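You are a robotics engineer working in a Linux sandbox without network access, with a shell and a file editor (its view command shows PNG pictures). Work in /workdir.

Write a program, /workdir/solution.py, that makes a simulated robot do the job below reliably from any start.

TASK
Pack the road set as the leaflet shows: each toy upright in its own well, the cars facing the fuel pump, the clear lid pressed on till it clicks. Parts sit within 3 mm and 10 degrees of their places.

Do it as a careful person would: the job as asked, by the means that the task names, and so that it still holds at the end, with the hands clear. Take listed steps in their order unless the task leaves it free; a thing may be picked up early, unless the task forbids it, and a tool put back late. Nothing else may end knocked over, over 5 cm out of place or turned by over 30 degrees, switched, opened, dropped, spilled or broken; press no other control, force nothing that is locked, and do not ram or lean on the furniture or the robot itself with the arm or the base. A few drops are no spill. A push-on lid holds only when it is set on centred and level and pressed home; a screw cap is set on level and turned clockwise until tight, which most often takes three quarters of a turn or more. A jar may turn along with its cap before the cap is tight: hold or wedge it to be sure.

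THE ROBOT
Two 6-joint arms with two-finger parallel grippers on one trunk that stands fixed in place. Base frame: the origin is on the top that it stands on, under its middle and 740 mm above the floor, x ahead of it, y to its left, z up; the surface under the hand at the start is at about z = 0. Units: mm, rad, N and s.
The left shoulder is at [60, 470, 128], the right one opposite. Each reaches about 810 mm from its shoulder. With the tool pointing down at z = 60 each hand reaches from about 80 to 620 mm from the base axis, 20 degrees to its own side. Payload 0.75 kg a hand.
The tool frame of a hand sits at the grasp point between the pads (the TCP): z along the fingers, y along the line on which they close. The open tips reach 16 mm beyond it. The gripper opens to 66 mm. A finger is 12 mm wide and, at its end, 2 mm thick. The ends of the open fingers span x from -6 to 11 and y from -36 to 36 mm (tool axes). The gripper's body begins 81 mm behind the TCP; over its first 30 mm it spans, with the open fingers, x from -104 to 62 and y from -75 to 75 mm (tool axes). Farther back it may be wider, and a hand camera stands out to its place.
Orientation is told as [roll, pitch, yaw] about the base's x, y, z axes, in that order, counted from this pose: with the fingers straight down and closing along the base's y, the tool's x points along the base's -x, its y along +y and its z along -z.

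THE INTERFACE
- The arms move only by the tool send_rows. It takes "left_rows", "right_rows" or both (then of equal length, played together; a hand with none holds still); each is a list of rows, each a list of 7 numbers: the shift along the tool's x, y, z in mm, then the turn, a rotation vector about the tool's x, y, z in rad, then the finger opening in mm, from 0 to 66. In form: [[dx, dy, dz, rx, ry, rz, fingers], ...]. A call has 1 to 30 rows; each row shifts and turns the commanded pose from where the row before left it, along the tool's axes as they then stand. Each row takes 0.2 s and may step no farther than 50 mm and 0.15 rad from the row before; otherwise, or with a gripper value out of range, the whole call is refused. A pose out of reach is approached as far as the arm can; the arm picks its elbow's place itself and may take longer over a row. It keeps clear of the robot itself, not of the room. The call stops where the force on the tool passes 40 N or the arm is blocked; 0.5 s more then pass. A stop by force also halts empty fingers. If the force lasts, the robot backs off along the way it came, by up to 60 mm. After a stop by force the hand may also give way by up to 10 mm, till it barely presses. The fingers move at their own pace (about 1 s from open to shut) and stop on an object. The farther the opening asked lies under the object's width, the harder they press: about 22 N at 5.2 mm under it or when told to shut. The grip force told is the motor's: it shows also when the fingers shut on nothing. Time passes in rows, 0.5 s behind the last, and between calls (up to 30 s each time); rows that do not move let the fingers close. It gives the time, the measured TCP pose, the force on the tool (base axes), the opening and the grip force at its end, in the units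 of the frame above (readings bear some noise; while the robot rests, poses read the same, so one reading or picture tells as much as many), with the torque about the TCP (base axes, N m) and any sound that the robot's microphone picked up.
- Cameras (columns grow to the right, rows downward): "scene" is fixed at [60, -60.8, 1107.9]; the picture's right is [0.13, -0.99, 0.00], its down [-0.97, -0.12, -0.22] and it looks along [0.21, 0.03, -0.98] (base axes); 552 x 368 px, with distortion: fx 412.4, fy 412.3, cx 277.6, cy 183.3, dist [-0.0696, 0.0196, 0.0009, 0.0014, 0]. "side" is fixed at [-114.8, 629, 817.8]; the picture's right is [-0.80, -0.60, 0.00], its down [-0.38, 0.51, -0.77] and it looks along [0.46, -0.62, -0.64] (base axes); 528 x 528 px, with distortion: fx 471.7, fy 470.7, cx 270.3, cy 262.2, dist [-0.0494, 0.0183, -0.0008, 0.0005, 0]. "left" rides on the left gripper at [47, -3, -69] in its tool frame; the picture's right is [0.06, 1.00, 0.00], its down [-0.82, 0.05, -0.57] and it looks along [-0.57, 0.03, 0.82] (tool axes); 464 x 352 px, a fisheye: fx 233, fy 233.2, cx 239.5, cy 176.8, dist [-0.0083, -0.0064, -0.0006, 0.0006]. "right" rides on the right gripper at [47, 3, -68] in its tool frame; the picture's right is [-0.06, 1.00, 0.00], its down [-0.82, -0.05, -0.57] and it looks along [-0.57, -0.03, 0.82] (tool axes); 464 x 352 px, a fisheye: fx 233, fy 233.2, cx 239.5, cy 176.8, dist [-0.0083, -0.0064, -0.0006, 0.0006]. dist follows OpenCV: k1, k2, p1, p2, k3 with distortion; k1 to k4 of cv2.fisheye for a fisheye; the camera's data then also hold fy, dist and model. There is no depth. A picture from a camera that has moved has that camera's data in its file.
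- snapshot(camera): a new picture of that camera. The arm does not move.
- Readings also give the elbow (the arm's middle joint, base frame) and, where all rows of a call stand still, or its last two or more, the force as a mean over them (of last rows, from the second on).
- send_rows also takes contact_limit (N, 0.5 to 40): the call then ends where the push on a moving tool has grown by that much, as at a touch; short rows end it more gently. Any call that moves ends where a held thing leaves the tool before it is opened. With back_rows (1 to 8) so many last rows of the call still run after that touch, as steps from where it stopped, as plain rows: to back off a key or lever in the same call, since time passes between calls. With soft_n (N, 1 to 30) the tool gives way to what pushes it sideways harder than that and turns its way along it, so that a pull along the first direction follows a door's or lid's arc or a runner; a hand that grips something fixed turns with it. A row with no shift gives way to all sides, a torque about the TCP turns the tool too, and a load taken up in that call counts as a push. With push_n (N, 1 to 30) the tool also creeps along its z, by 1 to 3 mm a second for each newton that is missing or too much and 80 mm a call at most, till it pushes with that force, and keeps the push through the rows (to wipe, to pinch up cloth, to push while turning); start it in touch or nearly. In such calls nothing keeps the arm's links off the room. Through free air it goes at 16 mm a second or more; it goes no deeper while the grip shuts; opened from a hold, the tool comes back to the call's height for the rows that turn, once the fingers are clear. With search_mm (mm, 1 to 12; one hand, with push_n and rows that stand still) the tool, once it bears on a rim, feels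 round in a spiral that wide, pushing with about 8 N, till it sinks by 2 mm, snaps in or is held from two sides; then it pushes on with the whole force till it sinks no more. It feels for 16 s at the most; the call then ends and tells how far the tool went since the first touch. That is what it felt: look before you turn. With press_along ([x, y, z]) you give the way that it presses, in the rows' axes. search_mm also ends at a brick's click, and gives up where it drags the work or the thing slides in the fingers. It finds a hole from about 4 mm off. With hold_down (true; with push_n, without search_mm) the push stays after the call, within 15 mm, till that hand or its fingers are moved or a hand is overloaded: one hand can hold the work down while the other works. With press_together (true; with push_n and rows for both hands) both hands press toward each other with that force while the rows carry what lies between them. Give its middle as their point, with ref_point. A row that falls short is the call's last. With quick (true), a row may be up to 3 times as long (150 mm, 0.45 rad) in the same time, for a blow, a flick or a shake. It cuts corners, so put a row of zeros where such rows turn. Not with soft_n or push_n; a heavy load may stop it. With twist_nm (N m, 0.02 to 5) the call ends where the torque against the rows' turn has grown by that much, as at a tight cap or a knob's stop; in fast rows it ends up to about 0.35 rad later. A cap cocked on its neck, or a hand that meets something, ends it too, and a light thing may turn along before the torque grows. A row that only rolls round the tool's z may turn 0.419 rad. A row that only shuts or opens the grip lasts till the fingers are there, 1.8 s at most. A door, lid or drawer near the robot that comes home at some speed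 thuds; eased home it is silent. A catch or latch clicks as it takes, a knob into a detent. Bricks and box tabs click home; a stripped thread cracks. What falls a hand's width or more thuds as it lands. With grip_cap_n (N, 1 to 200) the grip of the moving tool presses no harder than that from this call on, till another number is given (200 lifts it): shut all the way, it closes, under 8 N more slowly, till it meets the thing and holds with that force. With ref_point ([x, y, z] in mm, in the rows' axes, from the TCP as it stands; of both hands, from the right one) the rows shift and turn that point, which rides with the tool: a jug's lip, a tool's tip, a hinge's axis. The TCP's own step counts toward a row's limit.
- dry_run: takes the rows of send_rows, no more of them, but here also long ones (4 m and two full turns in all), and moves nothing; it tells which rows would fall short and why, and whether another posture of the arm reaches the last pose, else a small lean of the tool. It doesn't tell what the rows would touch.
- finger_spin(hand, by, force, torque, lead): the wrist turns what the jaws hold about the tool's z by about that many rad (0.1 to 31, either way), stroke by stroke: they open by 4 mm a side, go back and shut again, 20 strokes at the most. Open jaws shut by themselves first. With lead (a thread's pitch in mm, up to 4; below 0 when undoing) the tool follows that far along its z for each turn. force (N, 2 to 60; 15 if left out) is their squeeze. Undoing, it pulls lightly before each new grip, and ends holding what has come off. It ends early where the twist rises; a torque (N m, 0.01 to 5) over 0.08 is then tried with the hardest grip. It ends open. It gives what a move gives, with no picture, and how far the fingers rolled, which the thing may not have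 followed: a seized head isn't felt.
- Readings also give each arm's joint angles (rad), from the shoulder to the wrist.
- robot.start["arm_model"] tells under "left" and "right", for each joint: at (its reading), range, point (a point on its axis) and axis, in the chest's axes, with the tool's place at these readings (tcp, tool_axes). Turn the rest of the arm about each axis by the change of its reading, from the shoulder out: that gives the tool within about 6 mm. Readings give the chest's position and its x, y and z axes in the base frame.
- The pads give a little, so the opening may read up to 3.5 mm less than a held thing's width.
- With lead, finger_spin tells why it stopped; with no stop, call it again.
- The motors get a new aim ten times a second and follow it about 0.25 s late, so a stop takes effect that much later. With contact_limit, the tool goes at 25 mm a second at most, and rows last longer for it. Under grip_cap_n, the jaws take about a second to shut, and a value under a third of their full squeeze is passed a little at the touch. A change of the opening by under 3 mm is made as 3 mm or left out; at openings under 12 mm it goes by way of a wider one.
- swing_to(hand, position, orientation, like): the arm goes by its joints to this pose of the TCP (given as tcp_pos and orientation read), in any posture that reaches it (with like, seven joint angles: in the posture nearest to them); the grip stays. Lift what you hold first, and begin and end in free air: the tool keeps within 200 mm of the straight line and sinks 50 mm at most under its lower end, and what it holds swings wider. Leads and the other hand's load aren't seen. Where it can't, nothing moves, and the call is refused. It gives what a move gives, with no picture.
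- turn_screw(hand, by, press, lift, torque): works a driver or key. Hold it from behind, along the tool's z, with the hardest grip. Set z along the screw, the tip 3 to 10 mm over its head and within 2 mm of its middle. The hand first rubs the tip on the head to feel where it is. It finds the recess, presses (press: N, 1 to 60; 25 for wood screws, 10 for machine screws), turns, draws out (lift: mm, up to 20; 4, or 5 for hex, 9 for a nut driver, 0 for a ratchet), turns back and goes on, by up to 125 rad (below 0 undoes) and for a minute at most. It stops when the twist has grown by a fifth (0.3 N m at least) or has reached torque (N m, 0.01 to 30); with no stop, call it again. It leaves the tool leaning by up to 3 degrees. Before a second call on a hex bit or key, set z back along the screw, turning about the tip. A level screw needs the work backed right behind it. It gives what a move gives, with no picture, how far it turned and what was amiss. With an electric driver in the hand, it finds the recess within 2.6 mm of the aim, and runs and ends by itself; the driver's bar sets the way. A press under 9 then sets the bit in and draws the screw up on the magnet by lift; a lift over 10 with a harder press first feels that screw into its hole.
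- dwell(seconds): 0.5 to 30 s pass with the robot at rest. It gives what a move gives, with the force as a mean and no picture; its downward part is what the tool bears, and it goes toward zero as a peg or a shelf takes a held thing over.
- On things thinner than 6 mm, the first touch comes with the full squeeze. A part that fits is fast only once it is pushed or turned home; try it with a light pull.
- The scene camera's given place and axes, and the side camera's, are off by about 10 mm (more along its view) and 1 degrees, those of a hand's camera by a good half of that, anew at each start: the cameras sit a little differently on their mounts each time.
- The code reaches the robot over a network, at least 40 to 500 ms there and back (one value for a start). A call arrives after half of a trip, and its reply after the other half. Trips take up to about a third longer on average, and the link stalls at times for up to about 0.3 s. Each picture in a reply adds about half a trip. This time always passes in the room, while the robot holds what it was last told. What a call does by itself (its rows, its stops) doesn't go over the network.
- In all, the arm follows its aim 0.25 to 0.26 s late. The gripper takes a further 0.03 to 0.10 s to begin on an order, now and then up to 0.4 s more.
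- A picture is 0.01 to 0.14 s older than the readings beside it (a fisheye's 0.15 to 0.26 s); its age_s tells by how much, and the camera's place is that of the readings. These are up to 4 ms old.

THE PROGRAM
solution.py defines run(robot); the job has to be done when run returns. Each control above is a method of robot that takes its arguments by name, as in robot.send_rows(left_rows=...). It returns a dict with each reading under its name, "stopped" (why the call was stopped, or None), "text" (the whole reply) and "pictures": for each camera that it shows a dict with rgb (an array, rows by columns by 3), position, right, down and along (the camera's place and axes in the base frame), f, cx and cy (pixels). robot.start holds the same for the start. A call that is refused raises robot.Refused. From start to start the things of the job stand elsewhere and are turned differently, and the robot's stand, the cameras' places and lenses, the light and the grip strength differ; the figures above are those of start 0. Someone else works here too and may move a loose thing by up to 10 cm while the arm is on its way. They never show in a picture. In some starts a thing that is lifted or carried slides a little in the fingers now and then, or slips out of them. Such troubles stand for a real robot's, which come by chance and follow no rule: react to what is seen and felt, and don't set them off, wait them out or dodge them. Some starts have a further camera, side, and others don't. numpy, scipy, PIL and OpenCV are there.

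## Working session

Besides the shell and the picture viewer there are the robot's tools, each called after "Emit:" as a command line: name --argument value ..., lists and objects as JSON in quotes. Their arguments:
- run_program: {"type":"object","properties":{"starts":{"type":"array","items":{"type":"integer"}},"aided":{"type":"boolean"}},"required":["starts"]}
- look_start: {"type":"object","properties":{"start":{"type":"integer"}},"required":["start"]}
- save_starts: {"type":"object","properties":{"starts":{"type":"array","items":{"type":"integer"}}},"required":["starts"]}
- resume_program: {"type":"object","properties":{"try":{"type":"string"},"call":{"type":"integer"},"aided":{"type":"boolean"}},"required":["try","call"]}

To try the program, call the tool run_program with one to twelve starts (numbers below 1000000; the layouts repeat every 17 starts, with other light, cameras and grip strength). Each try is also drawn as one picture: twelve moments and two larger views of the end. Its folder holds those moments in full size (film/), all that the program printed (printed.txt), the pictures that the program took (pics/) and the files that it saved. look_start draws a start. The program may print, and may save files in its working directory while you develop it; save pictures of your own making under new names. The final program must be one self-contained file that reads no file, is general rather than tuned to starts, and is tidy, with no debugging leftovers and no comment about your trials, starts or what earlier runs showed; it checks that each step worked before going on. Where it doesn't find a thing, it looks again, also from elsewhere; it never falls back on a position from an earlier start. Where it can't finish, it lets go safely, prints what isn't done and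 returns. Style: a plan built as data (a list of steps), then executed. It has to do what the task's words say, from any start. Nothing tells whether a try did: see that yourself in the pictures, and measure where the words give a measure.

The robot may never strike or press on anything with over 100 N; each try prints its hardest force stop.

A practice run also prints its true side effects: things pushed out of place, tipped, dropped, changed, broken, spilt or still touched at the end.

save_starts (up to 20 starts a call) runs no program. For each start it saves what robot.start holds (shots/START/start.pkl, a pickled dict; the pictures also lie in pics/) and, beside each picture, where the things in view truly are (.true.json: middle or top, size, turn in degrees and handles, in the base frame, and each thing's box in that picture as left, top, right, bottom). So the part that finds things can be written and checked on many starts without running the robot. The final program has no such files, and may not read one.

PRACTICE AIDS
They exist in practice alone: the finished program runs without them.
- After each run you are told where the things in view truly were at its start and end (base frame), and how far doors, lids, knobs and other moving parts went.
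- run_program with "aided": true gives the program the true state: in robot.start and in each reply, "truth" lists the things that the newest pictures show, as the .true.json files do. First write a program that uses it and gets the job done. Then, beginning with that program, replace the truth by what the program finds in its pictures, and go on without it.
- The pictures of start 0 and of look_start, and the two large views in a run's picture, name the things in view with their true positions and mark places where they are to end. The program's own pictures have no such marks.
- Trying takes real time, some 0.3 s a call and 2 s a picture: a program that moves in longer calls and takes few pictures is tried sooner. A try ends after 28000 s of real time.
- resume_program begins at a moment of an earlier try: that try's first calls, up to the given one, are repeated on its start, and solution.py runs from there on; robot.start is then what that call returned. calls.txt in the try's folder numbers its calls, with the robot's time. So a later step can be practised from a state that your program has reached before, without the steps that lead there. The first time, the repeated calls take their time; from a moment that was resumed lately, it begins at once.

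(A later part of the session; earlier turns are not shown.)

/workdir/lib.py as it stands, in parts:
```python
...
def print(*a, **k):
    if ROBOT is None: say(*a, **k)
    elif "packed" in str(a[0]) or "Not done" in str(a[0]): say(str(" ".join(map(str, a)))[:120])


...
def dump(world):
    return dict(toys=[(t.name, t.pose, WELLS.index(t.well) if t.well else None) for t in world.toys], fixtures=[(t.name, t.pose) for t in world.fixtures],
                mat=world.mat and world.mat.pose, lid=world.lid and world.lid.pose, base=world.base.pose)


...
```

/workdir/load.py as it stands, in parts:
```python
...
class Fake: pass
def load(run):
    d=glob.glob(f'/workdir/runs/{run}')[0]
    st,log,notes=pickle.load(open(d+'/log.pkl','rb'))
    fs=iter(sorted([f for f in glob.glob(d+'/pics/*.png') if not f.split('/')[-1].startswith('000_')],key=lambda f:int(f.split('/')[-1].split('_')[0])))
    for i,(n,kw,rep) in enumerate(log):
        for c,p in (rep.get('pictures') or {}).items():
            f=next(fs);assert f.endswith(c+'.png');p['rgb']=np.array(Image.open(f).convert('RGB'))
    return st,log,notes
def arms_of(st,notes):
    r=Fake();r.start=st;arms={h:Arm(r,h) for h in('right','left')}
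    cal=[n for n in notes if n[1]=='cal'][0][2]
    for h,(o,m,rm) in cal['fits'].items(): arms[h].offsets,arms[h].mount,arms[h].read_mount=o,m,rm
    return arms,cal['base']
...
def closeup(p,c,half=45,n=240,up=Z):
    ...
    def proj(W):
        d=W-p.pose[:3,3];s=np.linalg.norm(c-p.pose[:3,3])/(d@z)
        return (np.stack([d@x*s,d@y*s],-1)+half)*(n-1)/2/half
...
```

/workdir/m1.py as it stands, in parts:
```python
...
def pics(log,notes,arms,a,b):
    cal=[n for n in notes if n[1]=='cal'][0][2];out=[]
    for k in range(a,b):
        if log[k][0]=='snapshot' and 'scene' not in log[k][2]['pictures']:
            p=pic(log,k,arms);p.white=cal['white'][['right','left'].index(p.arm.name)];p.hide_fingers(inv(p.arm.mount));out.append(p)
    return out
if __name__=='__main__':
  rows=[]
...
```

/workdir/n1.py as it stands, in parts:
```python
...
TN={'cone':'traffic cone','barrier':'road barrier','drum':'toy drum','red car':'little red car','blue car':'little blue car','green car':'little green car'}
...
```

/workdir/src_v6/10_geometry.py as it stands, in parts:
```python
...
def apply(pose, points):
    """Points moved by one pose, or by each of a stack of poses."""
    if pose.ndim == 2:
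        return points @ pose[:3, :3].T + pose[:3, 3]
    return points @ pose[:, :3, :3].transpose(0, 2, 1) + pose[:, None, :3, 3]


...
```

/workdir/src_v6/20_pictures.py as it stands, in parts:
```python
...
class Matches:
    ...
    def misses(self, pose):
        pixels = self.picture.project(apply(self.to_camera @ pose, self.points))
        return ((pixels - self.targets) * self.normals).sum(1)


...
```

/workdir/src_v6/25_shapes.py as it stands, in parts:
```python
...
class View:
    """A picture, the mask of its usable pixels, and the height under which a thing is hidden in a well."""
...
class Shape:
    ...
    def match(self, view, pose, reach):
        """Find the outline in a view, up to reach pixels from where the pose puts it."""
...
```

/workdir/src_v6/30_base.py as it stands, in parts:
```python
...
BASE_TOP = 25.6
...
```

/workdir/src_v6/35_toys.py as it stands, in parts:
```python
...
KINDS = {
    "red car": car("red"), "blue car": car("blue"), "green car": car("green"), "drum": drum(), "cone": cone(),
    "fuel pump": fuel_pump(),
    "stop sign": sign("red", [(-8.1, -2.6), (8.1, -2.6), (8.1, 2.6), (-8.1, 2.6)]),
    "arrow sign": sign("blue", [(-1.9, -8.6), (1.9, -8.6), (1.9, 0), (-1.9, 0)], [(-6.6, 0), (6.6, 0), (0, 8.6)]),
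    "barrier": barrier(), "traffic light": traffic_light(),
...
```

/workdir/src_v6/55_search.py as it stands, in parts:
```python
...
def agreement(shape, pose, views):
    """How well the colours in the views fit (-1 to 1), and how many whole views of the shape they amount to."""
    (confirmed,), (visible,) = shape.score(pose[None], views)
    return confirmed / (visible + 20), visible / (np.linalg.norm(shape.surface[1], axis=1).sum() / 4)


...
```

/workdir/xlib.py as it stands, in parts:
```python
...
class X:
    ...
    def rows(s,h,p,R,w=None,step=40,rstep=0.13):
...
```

```bash
cd /workdir && export OMP_NUM_THREADS=1; cat > gr.py <<'E'
from n1 import *
import glob,collections
G=collections.defaultdict(list);D=collections.defaultdict(list);low=[]
for run in sorted(sum([glob.glob('runs/'+a) for a in sys.argv[1:]],[])):
    st,log,notes=pickle.load(open(run+'/log.pkl','rb'))
    for i,t,d in notes:
        if t=='plan': name=d['name'];plan=d
        if t=='at': at=d
        if t=='grip' and 'rescue' not in plan:
            G[name.split()[-1],round(d['want'],1)].append(d['width']-d['want'])
            if abs(d['width']-d['want']+1)>2.3: low.append((run[5:],i,name,round(d['width'],1),d['want'],at['miss'][:3].round(1),plan['source'][2,2].round(2)))
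        if t=='track' and not d.get('packed') and d['name']!='lid':
            c=apply(d['pose'],KINDS[d['name']].centre)
            T=[x for j in range(max(i-8,0),min(i,len(log))) for x in log[j][2].get('truth',[]) if x['name']==TN.get(d['name'],d['name'])]
            if not T: continue
            x=min(T,key=lambda t:np.linalg.norm(np.array(t['centre'])-c));tilt=np.degrees(np.arccos(np.clip(d['pose'][2,2],-1,1)))
            ok=np.linalg.norm((np.array(x['centre'])-c))<11 and (abs(x['tilt']-tilt)<12 or d['name']=='drum')
            D[d['name'].split()[-1],bool(ok),d['views']>1].append(d['merit'])
for k in sorted(G): print(k,len(G[k]),np.percentile(G[k],[0,10,50,90,100]))
for l in low: print(*l)
for k in sorted(D): print(k,len(D[k]),np.sort(D[k])[:6] if k[1] else np.sort(D[k])[-6:],np.median(D[k]).round(2))
E
python gr.py '01[458]*' '020*'
```

```text
('barrier', np.int64(8)) 71 [-1.3 -1.2 -1.1 -1.  -0.8]
('barrier', np.int64(52)) 12 [-1.3  -1.2  -1.05 -1.   -0.8 ]
('car', np.float64(21.2)) 132 [-21.2  -0.4   3.6   3.8   4. ]
('car', np.float64(58.0)) 21 [-3.3 -0.8 -0.6 -0.4  0. ]
('cone', np.float64(14.6)) 169 [-2.8 -1.9 -1.3 -0.6  0. ]
('drum', np.float64(25.6)) 84 [-1.4  -1.27 -1.1  -1.   -0.2 ]
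('lid', 13.7) 54 [-0.4 -0.4 -0.2 -0.1  3.3]
('light', np.int64(15)) 45 [-1.3  -1.2  -1.1  -0.94 -0.8 ]
('pump', np.float64(13.8)) 29 [-13.8   -1.42  -1.    -0.8   -0.5 ]
('pump', np.float64(20.0)) 24 [-1.3 -1.2 -1.1 -1.  -0.9]
('sign', np.float64(6.0)) 4 [-1.6  -1.54 -1.3   6.57  9.9 ]
('sign', np.float64(6.7)) 82 [-2.   -1.9  -1.85 -1.7  -1.5 ]
('sign', np.float64(25.0)) 14 [-1.6  -1.5  -1.5  -1.26 -1.  ]
014_start1 289 red car 24.6 21.2 [ 0.5 -0.1 -0.3] 0.94
014_start1 305 red car 24.9 21.2 [-2.   0.8  0.3] 1.0
014_start1 323 blue car 24.6 21.2 [ 1.2 -0.7 -0.5] 1.0
014_start1 341 green car 24.9 21.2 [ 1.2 -0.3 -0.7] 1.0
014_start12 327 red car 24.8 21.2 [-1.1  1.9  0.1] 1.0
014_start12 345 blue car 24.8 21.2 [-1.4 -0.4  3.7] 1.0
014_start12 363 green car 24.8 21.2 [1.5 0.1 2.3] 1.0
014_start3 285 red car 24.8 21.2 [-3.8  2.7  0.6] 1.0
014_start3 322 green car 24.8 21.2 [ 1.1 -2.5  2.2] 1.0
014_start8 315 green car 25.1 21.2 [-1.4 -0.1  1.5] 1.0
014_start8 332 blue car 25.1 21.2 [-2.5  0.1  1.8] 1.0
015_start10 291 blue car 24.8 21.2 [ 1.3 -0.9  0.7] 1.0
015_start11 278 red car 24.6 21.2 [0.3 1.4 0.6] 1.0
015_start11 314 green car 24.8 21.2 [-1.1  0.9  1. ] 1.0
015_start11 479 fuel pump 0.0 13.8 [ 26.2 -11.8 -16.2] 1.0
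015_start11 494 fuel pump 10.3 13.8 [19.4 -4.1  1.4] 1.0
015_start13 318 green car 25.0 21.2 [ 1.7 -0.2  1.1] 1.0
015_start13 369 green car 25.0 21.2 [-0.4 -0.1  1.9] 1.0
015_start13 406 red car 22.6 21.2 [-2.7 -3.7 -0.5] 1.0
015_start14 301 green car 24.8 21.2 [ 0.1 -0.3  0.1] 1.0
015_start16 366 blue car 24.9 21.2 [-0.9  0.5  2.6] 1.0
015_start16 384 green car 24.9 21.2 [-3.2  2.1  0.5] 1.0
015_start4 260 red car 24.8 21.2 [ 0.3  0.9 -0.6] 1.0
015_start4 277 blue car 24.8 21.2 [-0.4  2.8 -0.2] 1.0
015_start4 295 green car 24.9 21.2 [0.3 2.3 0.3] 1.0
015_start4 341 green car 24.9 21.2 [-4.2  2.3  0.4] 1.0
015_start6 268 red car 24.8 21.2 [-1.3  3.2  2.2] 1.0
015_start6 283 red car 24.8 21.2 [ 1.8 -3.7  0.6] 1.0
015_start6 301 blue car 24.8 21.2 [-2.8  0.8  0.5] 1.0
015_start6 319 green car 24.8 21.2 [0.3 2.3 1.2] 1.0
015_start7 312 red car 24.6 21.2 [-1.5 -0.2  0.1] 1.0
015_start7 329 blue car 24.6 21.2 [ 0.4 -0.6  0.6] 1.0
015_start7 347 green car 24.8 21.2 [-1.1  0.8  1.5] 1.0
015_start9 260 red car 24.6 21.2 [ 0.1 -1.8  0.9] 1.0
015_start9 319 green car 25.0 21.2 [ 1.2 -2.1  0.6] 1.0
018_start1 224 arrow sign 15.9 6.0 [ 0.2  0.7 -0.2] -0.51
018_start1 473 red car 24.6 21.2 [-0.2  0.9 -0.5] 0.94
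018_start1 492 red car 24.9 21.2 [-0.5  0.4 -0. ] 1.0
018_start1 513 blue car 24.9 21.2 [ 0.3 -0.1  0.8] 1.0
018_start1 533 green car 24.9 21.2 [0.7 0.4 0.9] 1.0
018_start10 473 red car 24.8 21.2 [3.2 1.  0.9] 1.0
018_start10 492 blue car 24.8 21.2 [-0.1 -0.6  0.1] 1.0
018_start10 513 green car 24.8 21.2 [ 0.3 -0.1  0.7] 1.0
018_start10 567 green car 24.8 21.2 [0.8 0.9 0.2] 1.0
018_start12 582 red car 24.8 21.2 [-0.1 -0.   0.3] 1.0
018_start12 668 green car 24.8 21.2 [0.2 0.8 0.8] 1.0
018_start13 469 green car 25.0 21.2 [1.7 0.8 0.3] 1.0
018_start13 544 green car 24.9 21.2 [ 2.   1.3 -0. ] 1.0
018_start13 566 blue car 24.9 21.2 [ 0.6 -0.5 -0.7] 1.0
018_start13 609 blue car 25.0 21.2 [1.1 1.4 0.1] 1.0
018_start13 631 red car 25.0 21.2 [ 0.5 -1.1  0.1] 1.0
018_start14 402 red car 24.8 21.2 [-0.7  1.4  0.4] 1.0
018_start14 427 red car 24.8 21.2 [-0.2 -0.6  1. ] 0.92
018_start14 448 blue car 24.8 21.2 [-0.5 -0.2  0.4] 1.0
018_start14 506 blue car 24.8 21.2 [ 2.2 -2.6  1.2] 1.0
018_start14 527 green car 24.8 21.2 [0.3 1.8 1.1] 1.0
018_start14 551 green car 24.8 21.2 [ 0.2 -0.4  1.4] 1.0
018_start15 435 blue car 24.7 21.2 [-0.6 -0.1  0.6] 1.0
018_start3 546 red car 24.8 21.2 [ 0.3 -0.7  1. ] 1.0
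018_start3 575 red car 0.0 21.2 [-0.5 -0.2  0.7] 0.85
018_start3 631 red car 24.8 21.2 [-0.2  0.9  0.6] 1.0
018_start3 650 blue car 24.8 21.2 [-0.8 -0.  -0.1] 1.0
018_start3 671 green car 24.8 21.2 [1.7 0.8 0.9] 1.0
018_start3 764 lid 17.0 13.7 [ 0.1 -0.7 -0.1] 0.95
018_start5 436 red car 24.8 21.2 [-0.1 -0.1 -0.1] 1.0
018_start5 455 blue car 24.8 21.2 [-0.9  0.2  0. ] 1.0
018_start5 481 blue car 24.8 21.2 [ 1.7 -0.1  0.8] 1.0
018_start5 502 green car 24.8 21.2 [-0.4  0.   0.4] 1.0
018_start8 570 green car 25.1 21.2 [2.5 1.3 0.9] 1.0
018_start8 589 blue car 24.9 21.2 [0.1 0.8 0.4] 1.0
018_start8 777 blue car 25.1 21.2 [ 1.4  0.1 -0. ] -0.88
018_start8 827 blue car 25.1 21.2 [ 0.5 -0.2  0.8] 1.0
018_start9 460 red car 24.6 21.2 [ 0.3 -0.7  1. ] 1.0
018_start9 523 blue car 25.0 21.2 [-1.   0.6  0.2] 1.0
018_start9 545 blue car 25.0 21.2 [-0.7 -0.5  0.7] 1.0
018_start9 607 green car 25.0 21.2 [ 0.5 -1.2  0.9] 1.0
020_start1001 371 blue car 24.7 21.2 [ 0.4 -1.3  0.2] 1.0
020_start1009 378 red car 25.0 21.2 [ 1.6 -0.5  0.2] 1.0
020_start1009 399 blue car 24.7 21.2 [0.8 1.6 0.5] 1.0
020_start1017 313 red car 24.7 21.2 [ 0.6 -0.6 -0.1] 1.0
020_start1017 353 green car 24.8 21.2 [ 0.9 -0.5  1. ] 1.0
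020_start1025 316 red car 24.9 21.2 [-0.2  0.3 -0.6] 1.0
020_start1025 334 blue car 24.9 21.2 [-0.6 -0.8  1.1] 1.0
020_start1025 352 blue car 24.9 21.2 [1.5 0.5 0.5] 1.0
020_start1025 371 green car 24.9 21.2 [ 0.3 -0.1  0.2] 1.0
020_start120 350 red car 24.9 21.2 [-0.9 -0.5  0.9] 0.94
020_start120 369 red car 24.9 21.2 [-0.7  1.5 -0.2] 1.0
020_start120 390 blue car 25.2 21.2 [ 2.3 -0.5  1.2] 1.0
020_start120 433 green car 24.9 21.2 [0.2 0.2 1. ] 1.0
020_start174 328 red car 24.8 21.2 [-0.7 -0.2 -0.8] 1.0
020_start174 347 blue car 24.8 21.2 [-0.7  1.1 -0.1] 1.0
020_start174 368 green car 24.8 21.2 [-0.6  3.4  1.7] 1.0
020_start264 407 red car 24.7 21.2 [ 0.5 -0.4  0.3] 1.0
020_start264 428 blue car 24.7 21.2 [ 1.3 -2.5  0.4] 1.0
020_start264 465 green car 24.7 21.2 [0.3 0.2 0.1] 1.0
020_start318 363 red car 24.7 21.2 [-0.2 -1.3  0.2] 1.0
020_start318 404 green car 24.3 21.2 [-0.2  0.2  0.1] 1.0
020_start336 434 blue car 24.7 21.2 [-0.2  1.3 -0.4] 1.0
020_start336 454 red car 24.8 21.2 [ 0.3 -0.7 -0. ] 1.0
020_start354 312 red car 25.0 21.2 [-0.4 -0.1  0.8] 1.0
020_start354 352 green car 25.0 21.2 [ 0.8  0.9 -1.1] 1.0
020_start372 354 blue car 24.8 21.2 [-0.3 -0.4  0.1] 1.0
020_start372 390 green car 24.8 21.2 [ 0.2 -0.3 -0.1] 1.0
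020_start390 349 red car 24.9 21.2 [ 1.1 -0.8  1.5] 1.0
020_start390 370 blue car 24.9 21.2 [ 0.7 -0.1  1.1] 1.0
020_start390 391 green car 24.9 21.2 [1.6 0.3 0.6] 1.0
('barrier', False, True) 1 [0.27] 0.27
('barrier', True, False) 87 [0.63 0.68 0.68 0.7  0.72 0.75] 0.93
('barrier', True, True) 51 [0.62 0.7  0.77 0.77 0.78 0.79] 0.83
('car', False, False) 3 [-0.16  0.04  0.48] 0.04
('car', False, True) 7 [-0.01  0.27  0.31  0.37  0.37  0.39] 0.31
('car', True, False) 161 [0.27 0.33 0.36 0.41 0.43 0.44] 0.67
('car', True, True) 82 [0.45 0.47 0.51 0.51 0.53 0.53] 0.68
('cone', False, False) 2 [-0.29 -0.24] -0.27
('cone', False, True) 2 [-0.28 -0.22] -0.25
('cone', True, False) 174 [0.51 0.51 0.54 0.55 0.56 0.56] 0.73
('cone', True, True) 12 [0.63 0.66 0.72 0.73 0.74 0.75] 0.75
('drum', False, False) 2 [-0.33 -0.23] -0.28
('drum', False, True) 3 [-0.31 -0.29  0.01] -0.29
('drum', True, False) 90 [-0.31  0.42  0.45  0.46  0.47  0.47] 0.65
('drum', True, True) 24 [0.47 0.51 0.54 0.56 0.58 0.59] 0.61
('light', True, False) 47 [0.23 0.29 0.35 0.37 0.38 0.42] 0.68
('light', True, True) 7 [0.63 0.64 0.7  0.71 0.72 0.73] 0.71
('pump', True, False) 56 [0.39 0.41 0.48 0.51 0.53 0.6 ] 0.79
('pump', True, True) 20 [0.61 0.63 0.65 0.65 0.67 0.67] 0.71
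('sign', True, False) 103 [0.34 0.39 0.42 0.42 0.42 0.45] 0.62
('sign', True, True) 5 [0.66 0.66 0.7  0.73 0.75] 0.7
```

```bash
cd /workdir && export OMP_NUM_THREADS=1; cat > tl.py <<'E'
from m1 import *
from multiprocessing import Pool
def one(run):
    st,log,notes=load(run);arms,base=arms_of(st,notes);out=[]
    for i,t,d in notes:
        if t=='track' and d['name']=='traffic light' and d['views']==1 and log[i-1][0]=='snapshot' and d['merit']>0.15:
            p=pics(log,notes,arms,i-1,i)[0];out.append((run,i,d['merit'],d['pose'],bool(d.get('packed')),p))
            p.arm=None
    return out
if __name__=='__main__':
    with Pool(2) as pool: C=sum(pool.map(one,[r[5:] for a in sys.argv[1:] for r in sorted(glob.glob('runs/'+a))]),[])
    C.sort(key=lambda c:c[2]);pickle.dump(C,open('tl.pkl','wb'));kind=KINDS['traffic light'];rows=[]
    for run,i,m,pose,packed,p in C[:10]:
        c=apply(pose,kind.centre);im,proj=closeup(p,c,36,260);im=np.clip(im*1.6,0,255).astype(np.uint8);im2=im.copy()
        v=View(p,p.clear,BASE_TOP+0.5 if packed else -np.inf);M=kind.match(v,pose,2)
        for q,w,ms in zip(proj(apply(pose,M.points)),M.weights,M.misses(pose)): cv2.circle(im2,tuple(int(x) for x in q),1,(0,int(255*w/(1+ms**2)),255-int(255*w/(1+ms**2))),-1)
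        cv2.putText(im,f"{run[4:]} {i} {m:.2f} a{agreement(kind,pose,[v])[0]:.2f}",(2,14),0,0.45,(0,0,255),1);rows.append(np.vstack([im,im2]))
    cv2.imwrite('v/h.png',np.vstack([np.hstack(rows[:5]),np.hstack(rows[5:])]))
E
python tl.py '018*' '020*'
```

```text
(no output)
```

View /workdir/v/h.png

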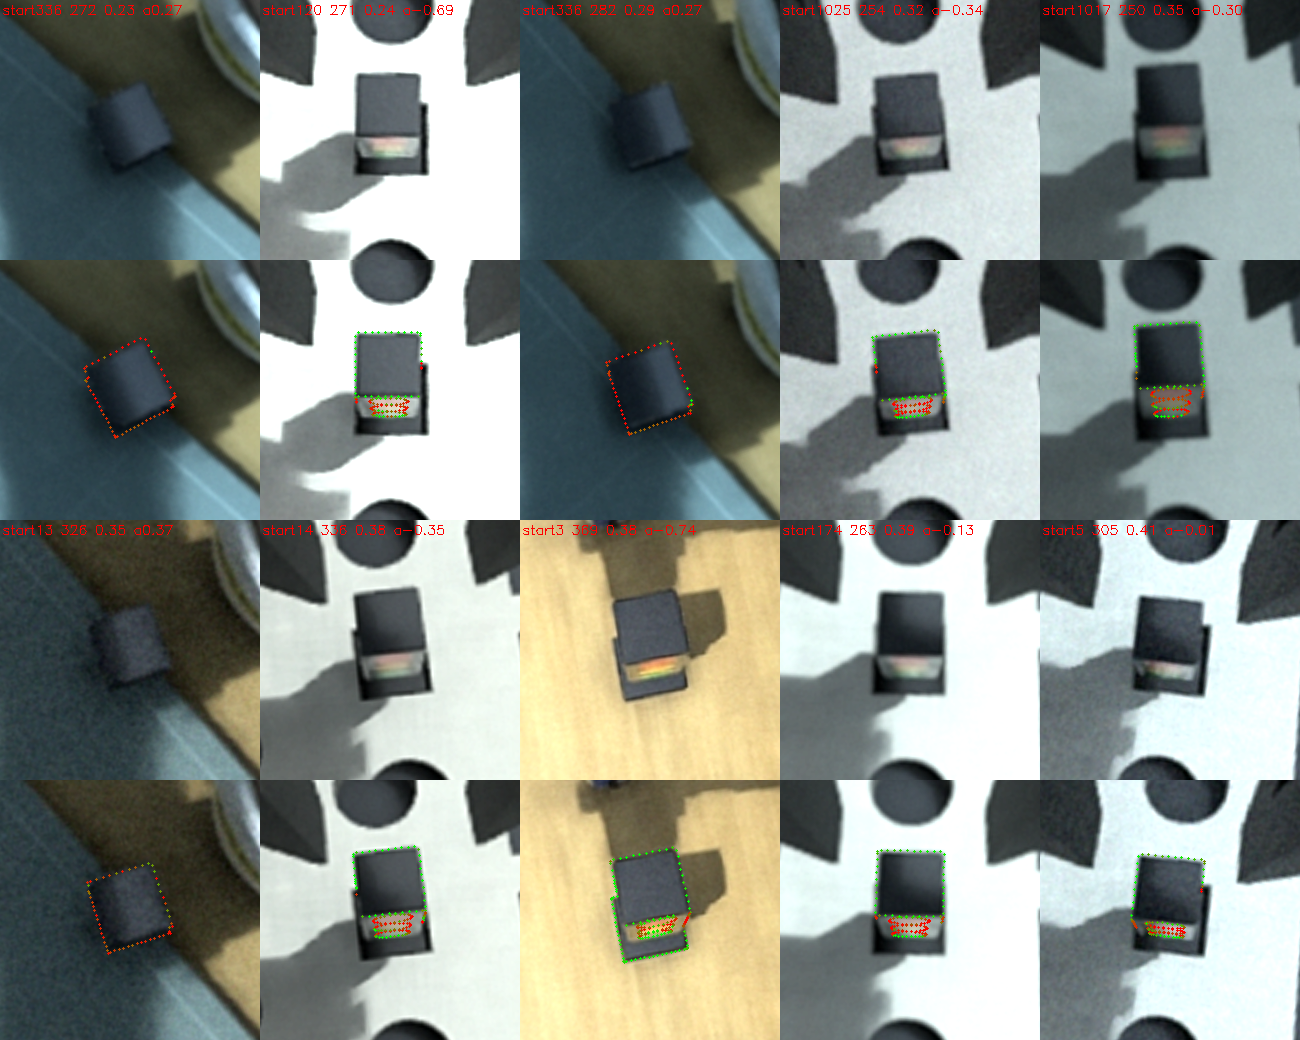

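```bash
cd /workdir && ls && wc -l src/*.py solution.py && cmp solution.py final_019.py && cat final.sh
```

```text
an1.py
an10.py
an2.py
an3.py
an4.py
an5.py
an6.py
an7.py
an8.py
an9.py
b1.py
b10.py
b11.py
b12.py
b13.py
b14.pkl
b14.py
b15.py
b16.py
b2.py
b3.py
b4.py
b5.py
b6.py
b7.py
b8.py
b9.py
ball.py
build.sh
c1.py
c10.py
c11.py
c12.py
c13.py
c14.py
c15.py
c2.py
c3.py
c4.py
c5.py
c6.py
c7.py
c8.py
c9.py
cal5.pkl
cal6.pkl
cam0.py
cases.py
cases_013_start12.pkl
cases_013_start2.pkl
cases_013_start3.pkl
cases_013_start8.pkl
close.pkl
col.pkl
cross.pkl
d1.py
d2.py
d3.py
d4.py
d5.py
db.py
dc.py
des.py
des2.py
dev.py
dims.pkl
dp.py
dr1.py
dr2.py
drops17.pkl
dropsA.pkl
ds.py
e1.py
e2.py
e20.py
e21.py
e3.py
e4.py
e5.py
e6.py
e7.py
e8.py
e9.py
ed.py
fin.py
final.sh
final_019.py
fing.pkl
good_014.py
good_015.py
good_018.py
gr.py
h1.py
h2.py
h3.py
h4.py
k1.py
keep.pkl
kin0.py
l0.py
l1.py
l2.py
l3.py
l3b.py
l4.py
l5.py
l6.py
l7.py
lib.py
lib_old.py
lint.py
load.py
m1.py
m2.py
m3.py
mg.py
mont.py
n1.py
p1.py
p2.py
p3.py
p4.py
p5.py
p6.py
pics
plot.py
pm.py
poses0.pkl
q1.py
rl.py
runs
sc1.py
shots
solution.py
sr.py
src
src_v1
src_v2
src_v3
src_v4
src_v5
src_v6
start0
su.py
sv.py
t1.py
t2.py
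tab.py
tl.pkl
tl.py
tr.py
tray0.py
v
w1.py
w2.py
w3.py
world18.pkl
world20.pkl
world21.pkl
world23.pkl
world25.pkl
world26.pkl
world31.pkl
world32.pkl
xlib.py
   112 src/10_geometry.py
   192 src/20_pictures.py
    47 src/22_colours.py
   181 src/25_shapes.py
   160 src/30_base.py
   107 src/35_toys.py
   193 src/40_arm.py
    52 src/45_calibration.py
   180 src/50_world.py
   234 src/55_search.py
   255 src/60_planner.py
   535 src/70_packer.py
    51 src/90_main.py
  2276 solution.py
  4575 total
#!/bin/bash
# the program without the development lines
cat /workdir/src/[0-9]*.py | grep -v '#DEV$' | python -c "import sys;print(sys.stdin.read().rstrip())" > ${1:-/workdir/solution.py}
```

```bash
cd /workdir && cat src/55_search.py
```

```text
# ---------------------------------------------------------------- finding things in pictures

FREE = np.array([0.1, 0.1, 0.1, 3, 3, 3])
LEVEL = np.array([0.1, 0.1, 2, 300, 300, 3])
ON_TABLE = np.array([0.01, 0.01, 50, 1e4, 1e4, 3])
SEATED = np.array([1.5, 1.5, 1.5, 60, 60, 20])
FAINT, SURE, CERTAIN = 0.2, 0.34, 0.55


def table_grid(xs, ys, zs):
    return np.stack(np.meshgrid(xs, ys, zs, indexing="ij"), -1).reshape(-1, 3).astype(np.float32)


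TOY_GRID = table_grid(range(0, 600, 4), range(-560, 400, 4), range(12, 56, 8))
BASE_GRID = table_grid(range(-140, 141, 4), range(-84, 85, 4), range(4, 40, 8))
LID_GRID = table_grid(range(150, 520, 5), range(-200, 520, 5), range(78, 160, 10))


def climb(shape, poses, views, spread, chains=(96, 32, 12, 6, 3, 2, 1), world=None):
    """Improve poses on the colour score by random steps, dropping the worse ones as it goes.

    spread: the first steps' size along and about the base frame's axes.
    With a world, the poses keep out of its solid things."""
    random = np.random.default_rng(0)
    poses = np.array(poses)
    for done, count in enumerate(chains):
        poses = poses[:count if done else None]
        steps = random.normal(size=(len(poses), max(int(160 / len(poses) ** 0.65), 3), 6)) * spread * 0.72 ** done
        steps[:, 0] = 0
        turns = Rotation.from_rotvec(steps[..., 3:].reshape(-1, 3)).as_matrix().reshape(steps.shape[:2] + (3, 3))
        turns = turns @ poses[:, None, :3, :3]
        trials = frames(turns, apply(poses, shape.centre[None]) + steps[..., :3] - turns @ shape.centre)
        scores = shape.score(trials.reshape(-1, 4, 4), views)[0]
        if world:
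            scores -= 600 * len(views) * world.buried(shape, trials.reshape(-1, 4, 4))
        scores = scores.reshape(len(poses), -1)
        poses = trials[np.arange(len(poses)), scores.argmax(1)][np.argsort(-scores.max(1))]
    return poses[0]


def refine(shape, pose, views, firmness, reaches=(4, 3, 2, 2), expected=None, axes=None):
    """Fit a pose to the outline in the views; gives it with the share of the outline that was found.

    firmness: how it is held to the expected pose along and about the axes (pixels per mm and rad);
    these are the base frame's, at the shape's centre, unless others are given."""
    expected = pose if expected is None else expected
    axes = shift(apply(expected, shape.centre)) if axes is None else axes

    def prior(trial):
        return difference(axes, trial @ inv(expected) @ axes) * firmness

    for reach in reaches:
        matches = [shape.match(view, pose, reach) for view in views]
        pose = align(pose, matches, max(reach / 4, 0.5), prior)
    support = np.concatenate([m.weights / (1 + m.misses(pose) ** 2) for m in matches])
    return pose, support.sum() / (len(support) + 12)


def agreement(shape, pose, views):
    """How well the colours in the views fit (-1 to 1), and how many whole views of the shape they amount to."""
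    (confirmed,), (visible,) = shape.score(pose[None], views)
    return confirmed / (visible + 20), visible / (np.linalg.norm(shape.surface[1], axis=1).sum() / 4)


def shown(toy, view):
    """The share of a toy that a view could show, if the view is close enough."""
    close = np.linalg.norm(toy.centre - view.picture.pose[:3, 3]) < 300
    return close * sample(view.mask, view.picture.pixels(apply(toy.pose, toy.shape.cover))).mean()


def without_things(picture, things, margin=1):
    """The picture's usable pixels, less those that show the things."""
    to_camera = inv(picture.pose)
    hulls = [apply(to_camera @ thing.pose, part) for thing in things for part in thing.shape.parts]
    return picture.clear * picture.hull_mask(hulls, margin)


def views_of(world, kind, point, pictures, itself=None, count=5):
    """The pictures that show a toy's place best, each masked where other things hide it or look like it."""
    around = point + sphere_points(20) * kind.radius * 0.7
    on_base = world.floor_levels(point[None])[0] == BASE_TOP
    others = [thing for thing in world.fixtures + world.toys + [world.base] * (not on_base) if thing is not itself]
    ranked = []
    for picture in pictures:
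        eye, pixels = picture.pose[:3, 3], picture.pixels(around)
        if sample(picture.clear, pixels).mean() > 0.2:
            distance = np.linalg.norm(point - eye)
            hiding = [thing for thing in others if thing.shape.colour == kind.colour
                      or np.linalg.norm(apply(thing.pose, thing.shape.corners).mean(0) - eye) < distance]
            view = View(picture, without_things(picture, hiding), BASE_TOP + 0.5 if on_base else -np.inf)
            ranked.append((sample(view.mask, pixels).mean() / distance, view))
    ranked.sort(key=lambda entry: -entry[0])
    return [view for worth, view in ranked[:count] if worth > 0.25 * ranked[0][0]]


def colour_peaks(colour, pictures, things, grid, count):
    """The grid points at which the pictures agree best on a colour, apart from the known things."""
    votes, weights = np.zeros((2, len(grid)))
    for picture in pictures:
        mask = without_things(picture, things, 2)
        layers = cv2.blur(np.dstack([picture.evidence[..., colour] * mask + mask, mask]), (3, 3))
        seen = apply(inv(picture.pose).astype(np.float32), grid)
        found = sample(layers, picture.project(seen)).T * np.minimum(200 / np.linalg.norm(seen, axis=1), 1) ** 2
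        votes, weights = votes + found[0], weights + found[1]
    votes = votes / (weights + 0.6)
    found = []
    while len(found) < count and votes.max() > 0.3:
        point = grid[votes.argmax()].astype(float)
        votes[np.linalg.norm(grid - point, axis=1) < 24] = 0
        if distances(point[None], things, 5)[0] > 0:
            found.append(point)
    return found


def judge(kind, pose, views, firmness, **options):
    """Refine a toy's pose; gives it with a merit that is over SURE where the toy is really there."""
    pose, support = refine(kind, pose, views, firmness, **options)
    return pose, support + 0.35 * agreement(kind, pose, views)[0]


def place_toy(world, kind, point, views):
    """The best pose for a toy near a point, level on a floor or leaning, and its merit."""
    def settle(seeds, spread, firmness, **options):
        pose, merit = judge(kind, climb(kind, seeds, views, spread, world=world, **options), views, firmness)
        return pose, merit - 0.3 * world.buried(kind, pose[None])[0]

    floors = set(world.floor_levels(point + sphere_points(12) * 25))
    found = []
    for number, rest in enumerate(kind.rests):
        yaws = np.arange(0, 2 * np.pi / (1 if number else kind.turns) - 0.01, 20 * DEG)
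        sunk = [BASE_TOP - WELL_DEPTH] if BASE_TOP in floors else []
        seeds = [frame(Z * yaw, [*point[:2], floor]) @ rest for floor in [*floors, *sunk] for yaw in yaws]
        found.append(settle(seeds, [8, 8, 0, 0, 0, 0.2], LEVEL, chains=(40, 12, 5, 2, 1, 1)))
    pose, merit = max(found, key=lambda fit: fit[1])
    for number in range(4):
        if number == 0 or 0.15 < merit < CERTAIN:
            turns = Rotation.random(90 if number else 50, random_state=number).as_matrix()
            seeds = [pose] * 10 * (number % 3 == 0) + list(frames(turns, point - turns @ kind.centre))
            leaning = settle(seeds, [5, 5, 5, 0.25, 0.25, 0.25], FREE)
            pose, merit = (leaning[0], leaning[1] - 0.06) if leaning[1] - 0.06 > merit else (pose, merit)
    return pose, merit


def candidates(world, name, pictures):
    """Where a missing toy might be, in its wells, on the table or on the base: (place, pose, merit, views)."""
    kind, known = KINDS[name], world.fixtures + world.toys
    for well in world.empty_wells():
        seat = world.base.pose @ well.seat
        views = views_of(world, kind, apply(seat, kind.centre), pictures) if well.toy == name else []
        if views:
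            pose, merit = judge(kind, seat, views, SEATED)
            if world.well_under(Thing(name, kind, pose)) and merit > SURE + 0.1:
                yield apply(seat, kind.centre), pose, merit, views
    on_base = apply(world.base.pose, BASE_GRID).astype(np.float32)
    for colour, things, grid in [(kind.colour, known + [world.base], TOY_GRID), (kind.mark, known, on_base)]:
        for point in colour_peaks(colour, pictures, things, grid, 5):
            views = views_of(world, kind, point, pictures)
            if views:
                yield point, *place_toy(world, kind, point, views), views


def find_toys(world, pictures):
    """Add the missing toys that the pictures show to the world; gives (merit, name, place) for what might be one."""
    hints = []
    for name in world.missing():
        best, best_merit = None, SURE
        for place, pose, merit, views in candidates(world, name, pictures):
            toy, seen = Thing(name, KINDS[name], pose), agreement(KINDS[name], pose, views)[1]
            merit *= min(seen / 1.2, 1) ** 2
            hints.append((merit, name, place))
            if merit > best_merit and world.has_room_for(toy):
                best, best_merit = toy, merit
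            if best_merit > CERTAIN:
                break
        if best:
            best.merit = best_merit  #DEV
            best.pose, best.well = world.right_way_up(best), world.well_under(best)
            world.toys.append(best)
    return hints


def footprint_match(pictures, world, bulk, grid):
    """The grid point at which a thing's footprint best fits where no picture shows the table's wood."""
    cell = grid[0, 1, 1] - grid[0, 0, 1]
    wood, looks = np.moveaxis(sum(sample(np.dstack([(p.evidence[..., WOOD] > -0.5) * p.clear, p.clear]), p.pixels(grid))
                                  for p in pictures), 2, 0)
    hidden = (1 - 2 * np.minimum(wood / np.maximum(0.3 * looks, 0.5), 1)) * np.minimum(looks, 1)
    hidden[distances(grid + 4 * Z, world.fixtures + world.floors[1:], 20) < 8] = 0
    span = np.ceil(abs(bulk.corners[:, :2]).max(0) / cell).astype(int) + 5
    around = table_grid(*(np.arange(-n, n + 1) * cell for n in span), [4]).reshape(*(2 * span + 1), 3)
    inside = (bulk.distances(around).min(2) < 0).astype(np.uint8)
    border = cv2.morphologyEx(inside, cv2.MORPH_GRADIENT, np.ones((9, 9)))
    match = cv2.filter2D(hidden, -1, border * (2.0 * inside - 1), borderType=cv2.BORDER_CONSTANT)
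    return grid.reshape(-1, 3)[match.argmax()]


def find_scenery(world, pictures):
    """Find the mat, the leaflet and the plant; tells whether all of them showed."""
    def fit(looks, place):
        views = [View(picture, without_things(picture, world.fixtures + [world.base])) for picture in pictures]
        pose = climb(looks, [shift(place)] * 6, views, [20, 20, 0, 0, 0, 0]) if looks is POT else shift(place)
        pose, support = refine(looks, pose, views, ON_TABLE, (8, 6, 4, 3, 2))
        supports.append(support)
        return pose

    supports, world.fixtures = [], world.robot_parts[:]
    grid = table_grid(range(40, 760, 4), range(-640, 640, 4), [0]).reshape(180, 320, 3)
    world.mat = Thing("mat", MAT_SHAPE, fit(MAT_SHAPE, footprint_match(pictures, world, MAT_SHAPE, grid)))
    behind = grid[grid[:, 0, 0] > world.mat.pose[0, 3] + 140]
    leaflet = fit(LEAFLET_SHEET, footprint_match(pictures, world, LEAFLET_STAND, behind))
    world.fixtures.append(Thing("leaflet", LEAFLET_STAND, leaflet))
    for leaves in colour_peaks(GREEN, pictures, world.fixtures, behind.reshape(-1, 3) + np.float32([0, 0, 110]), 1):
        world.fixtures.append(Thing("plant", PLANT, fit(POT, leaves * [1, 1, 0])))
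    return len(supports) == 3 and min(supports) > 0.25


def find_lid(world, pictures):
    """The lid, standing on the mat or lying askew, as its handle shows it; None if it does not show."""
    known = world.fixtures + world.toys
    for point in colour_peaks(HANDLE.colour, pictures, known, LID_GRID, 3):
        views = views_of(world, HANDLE, point, pictures, world.base)
        if views:
            turns = [frame(Z * yaw) @ shift(-HANDLE.centre) for yaw in np.arange(0, np.pi, 10 * DEG)]
            reaches = (6, 4, 3, 2, 2)
            seeds = [shift(*point[:2], MAT_TOP + HANDLE.centre[2]) @ turn for turn in turns]
            rough = climb(HANDLE, seeds, views, [15, 15, 0, 0, 0, 0.1])
            level = judge(HANDLE, rough, views, LEVEL, reaches=reaches)
            rough = climb(HANDLE, [shift(point) @ turn for turn in turns], views, [12, 12, 10, 0.15, 0.15, 0.1])
            askew = judge(HANDLE, rough, views, FREE, reaches=reaches)
            pose, merit = askew if askew[1] > level[1] + 0.1 else level
            note("lid", pose=pose, merits=(level[1], askew[1]), views=len(views))  #DEV
            if merit > SURE + 0.3 and agreement(HANDLE, pose, views)[1] > 1.2:
                return Thing("lid", HANDLE, pose)
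    return None
```

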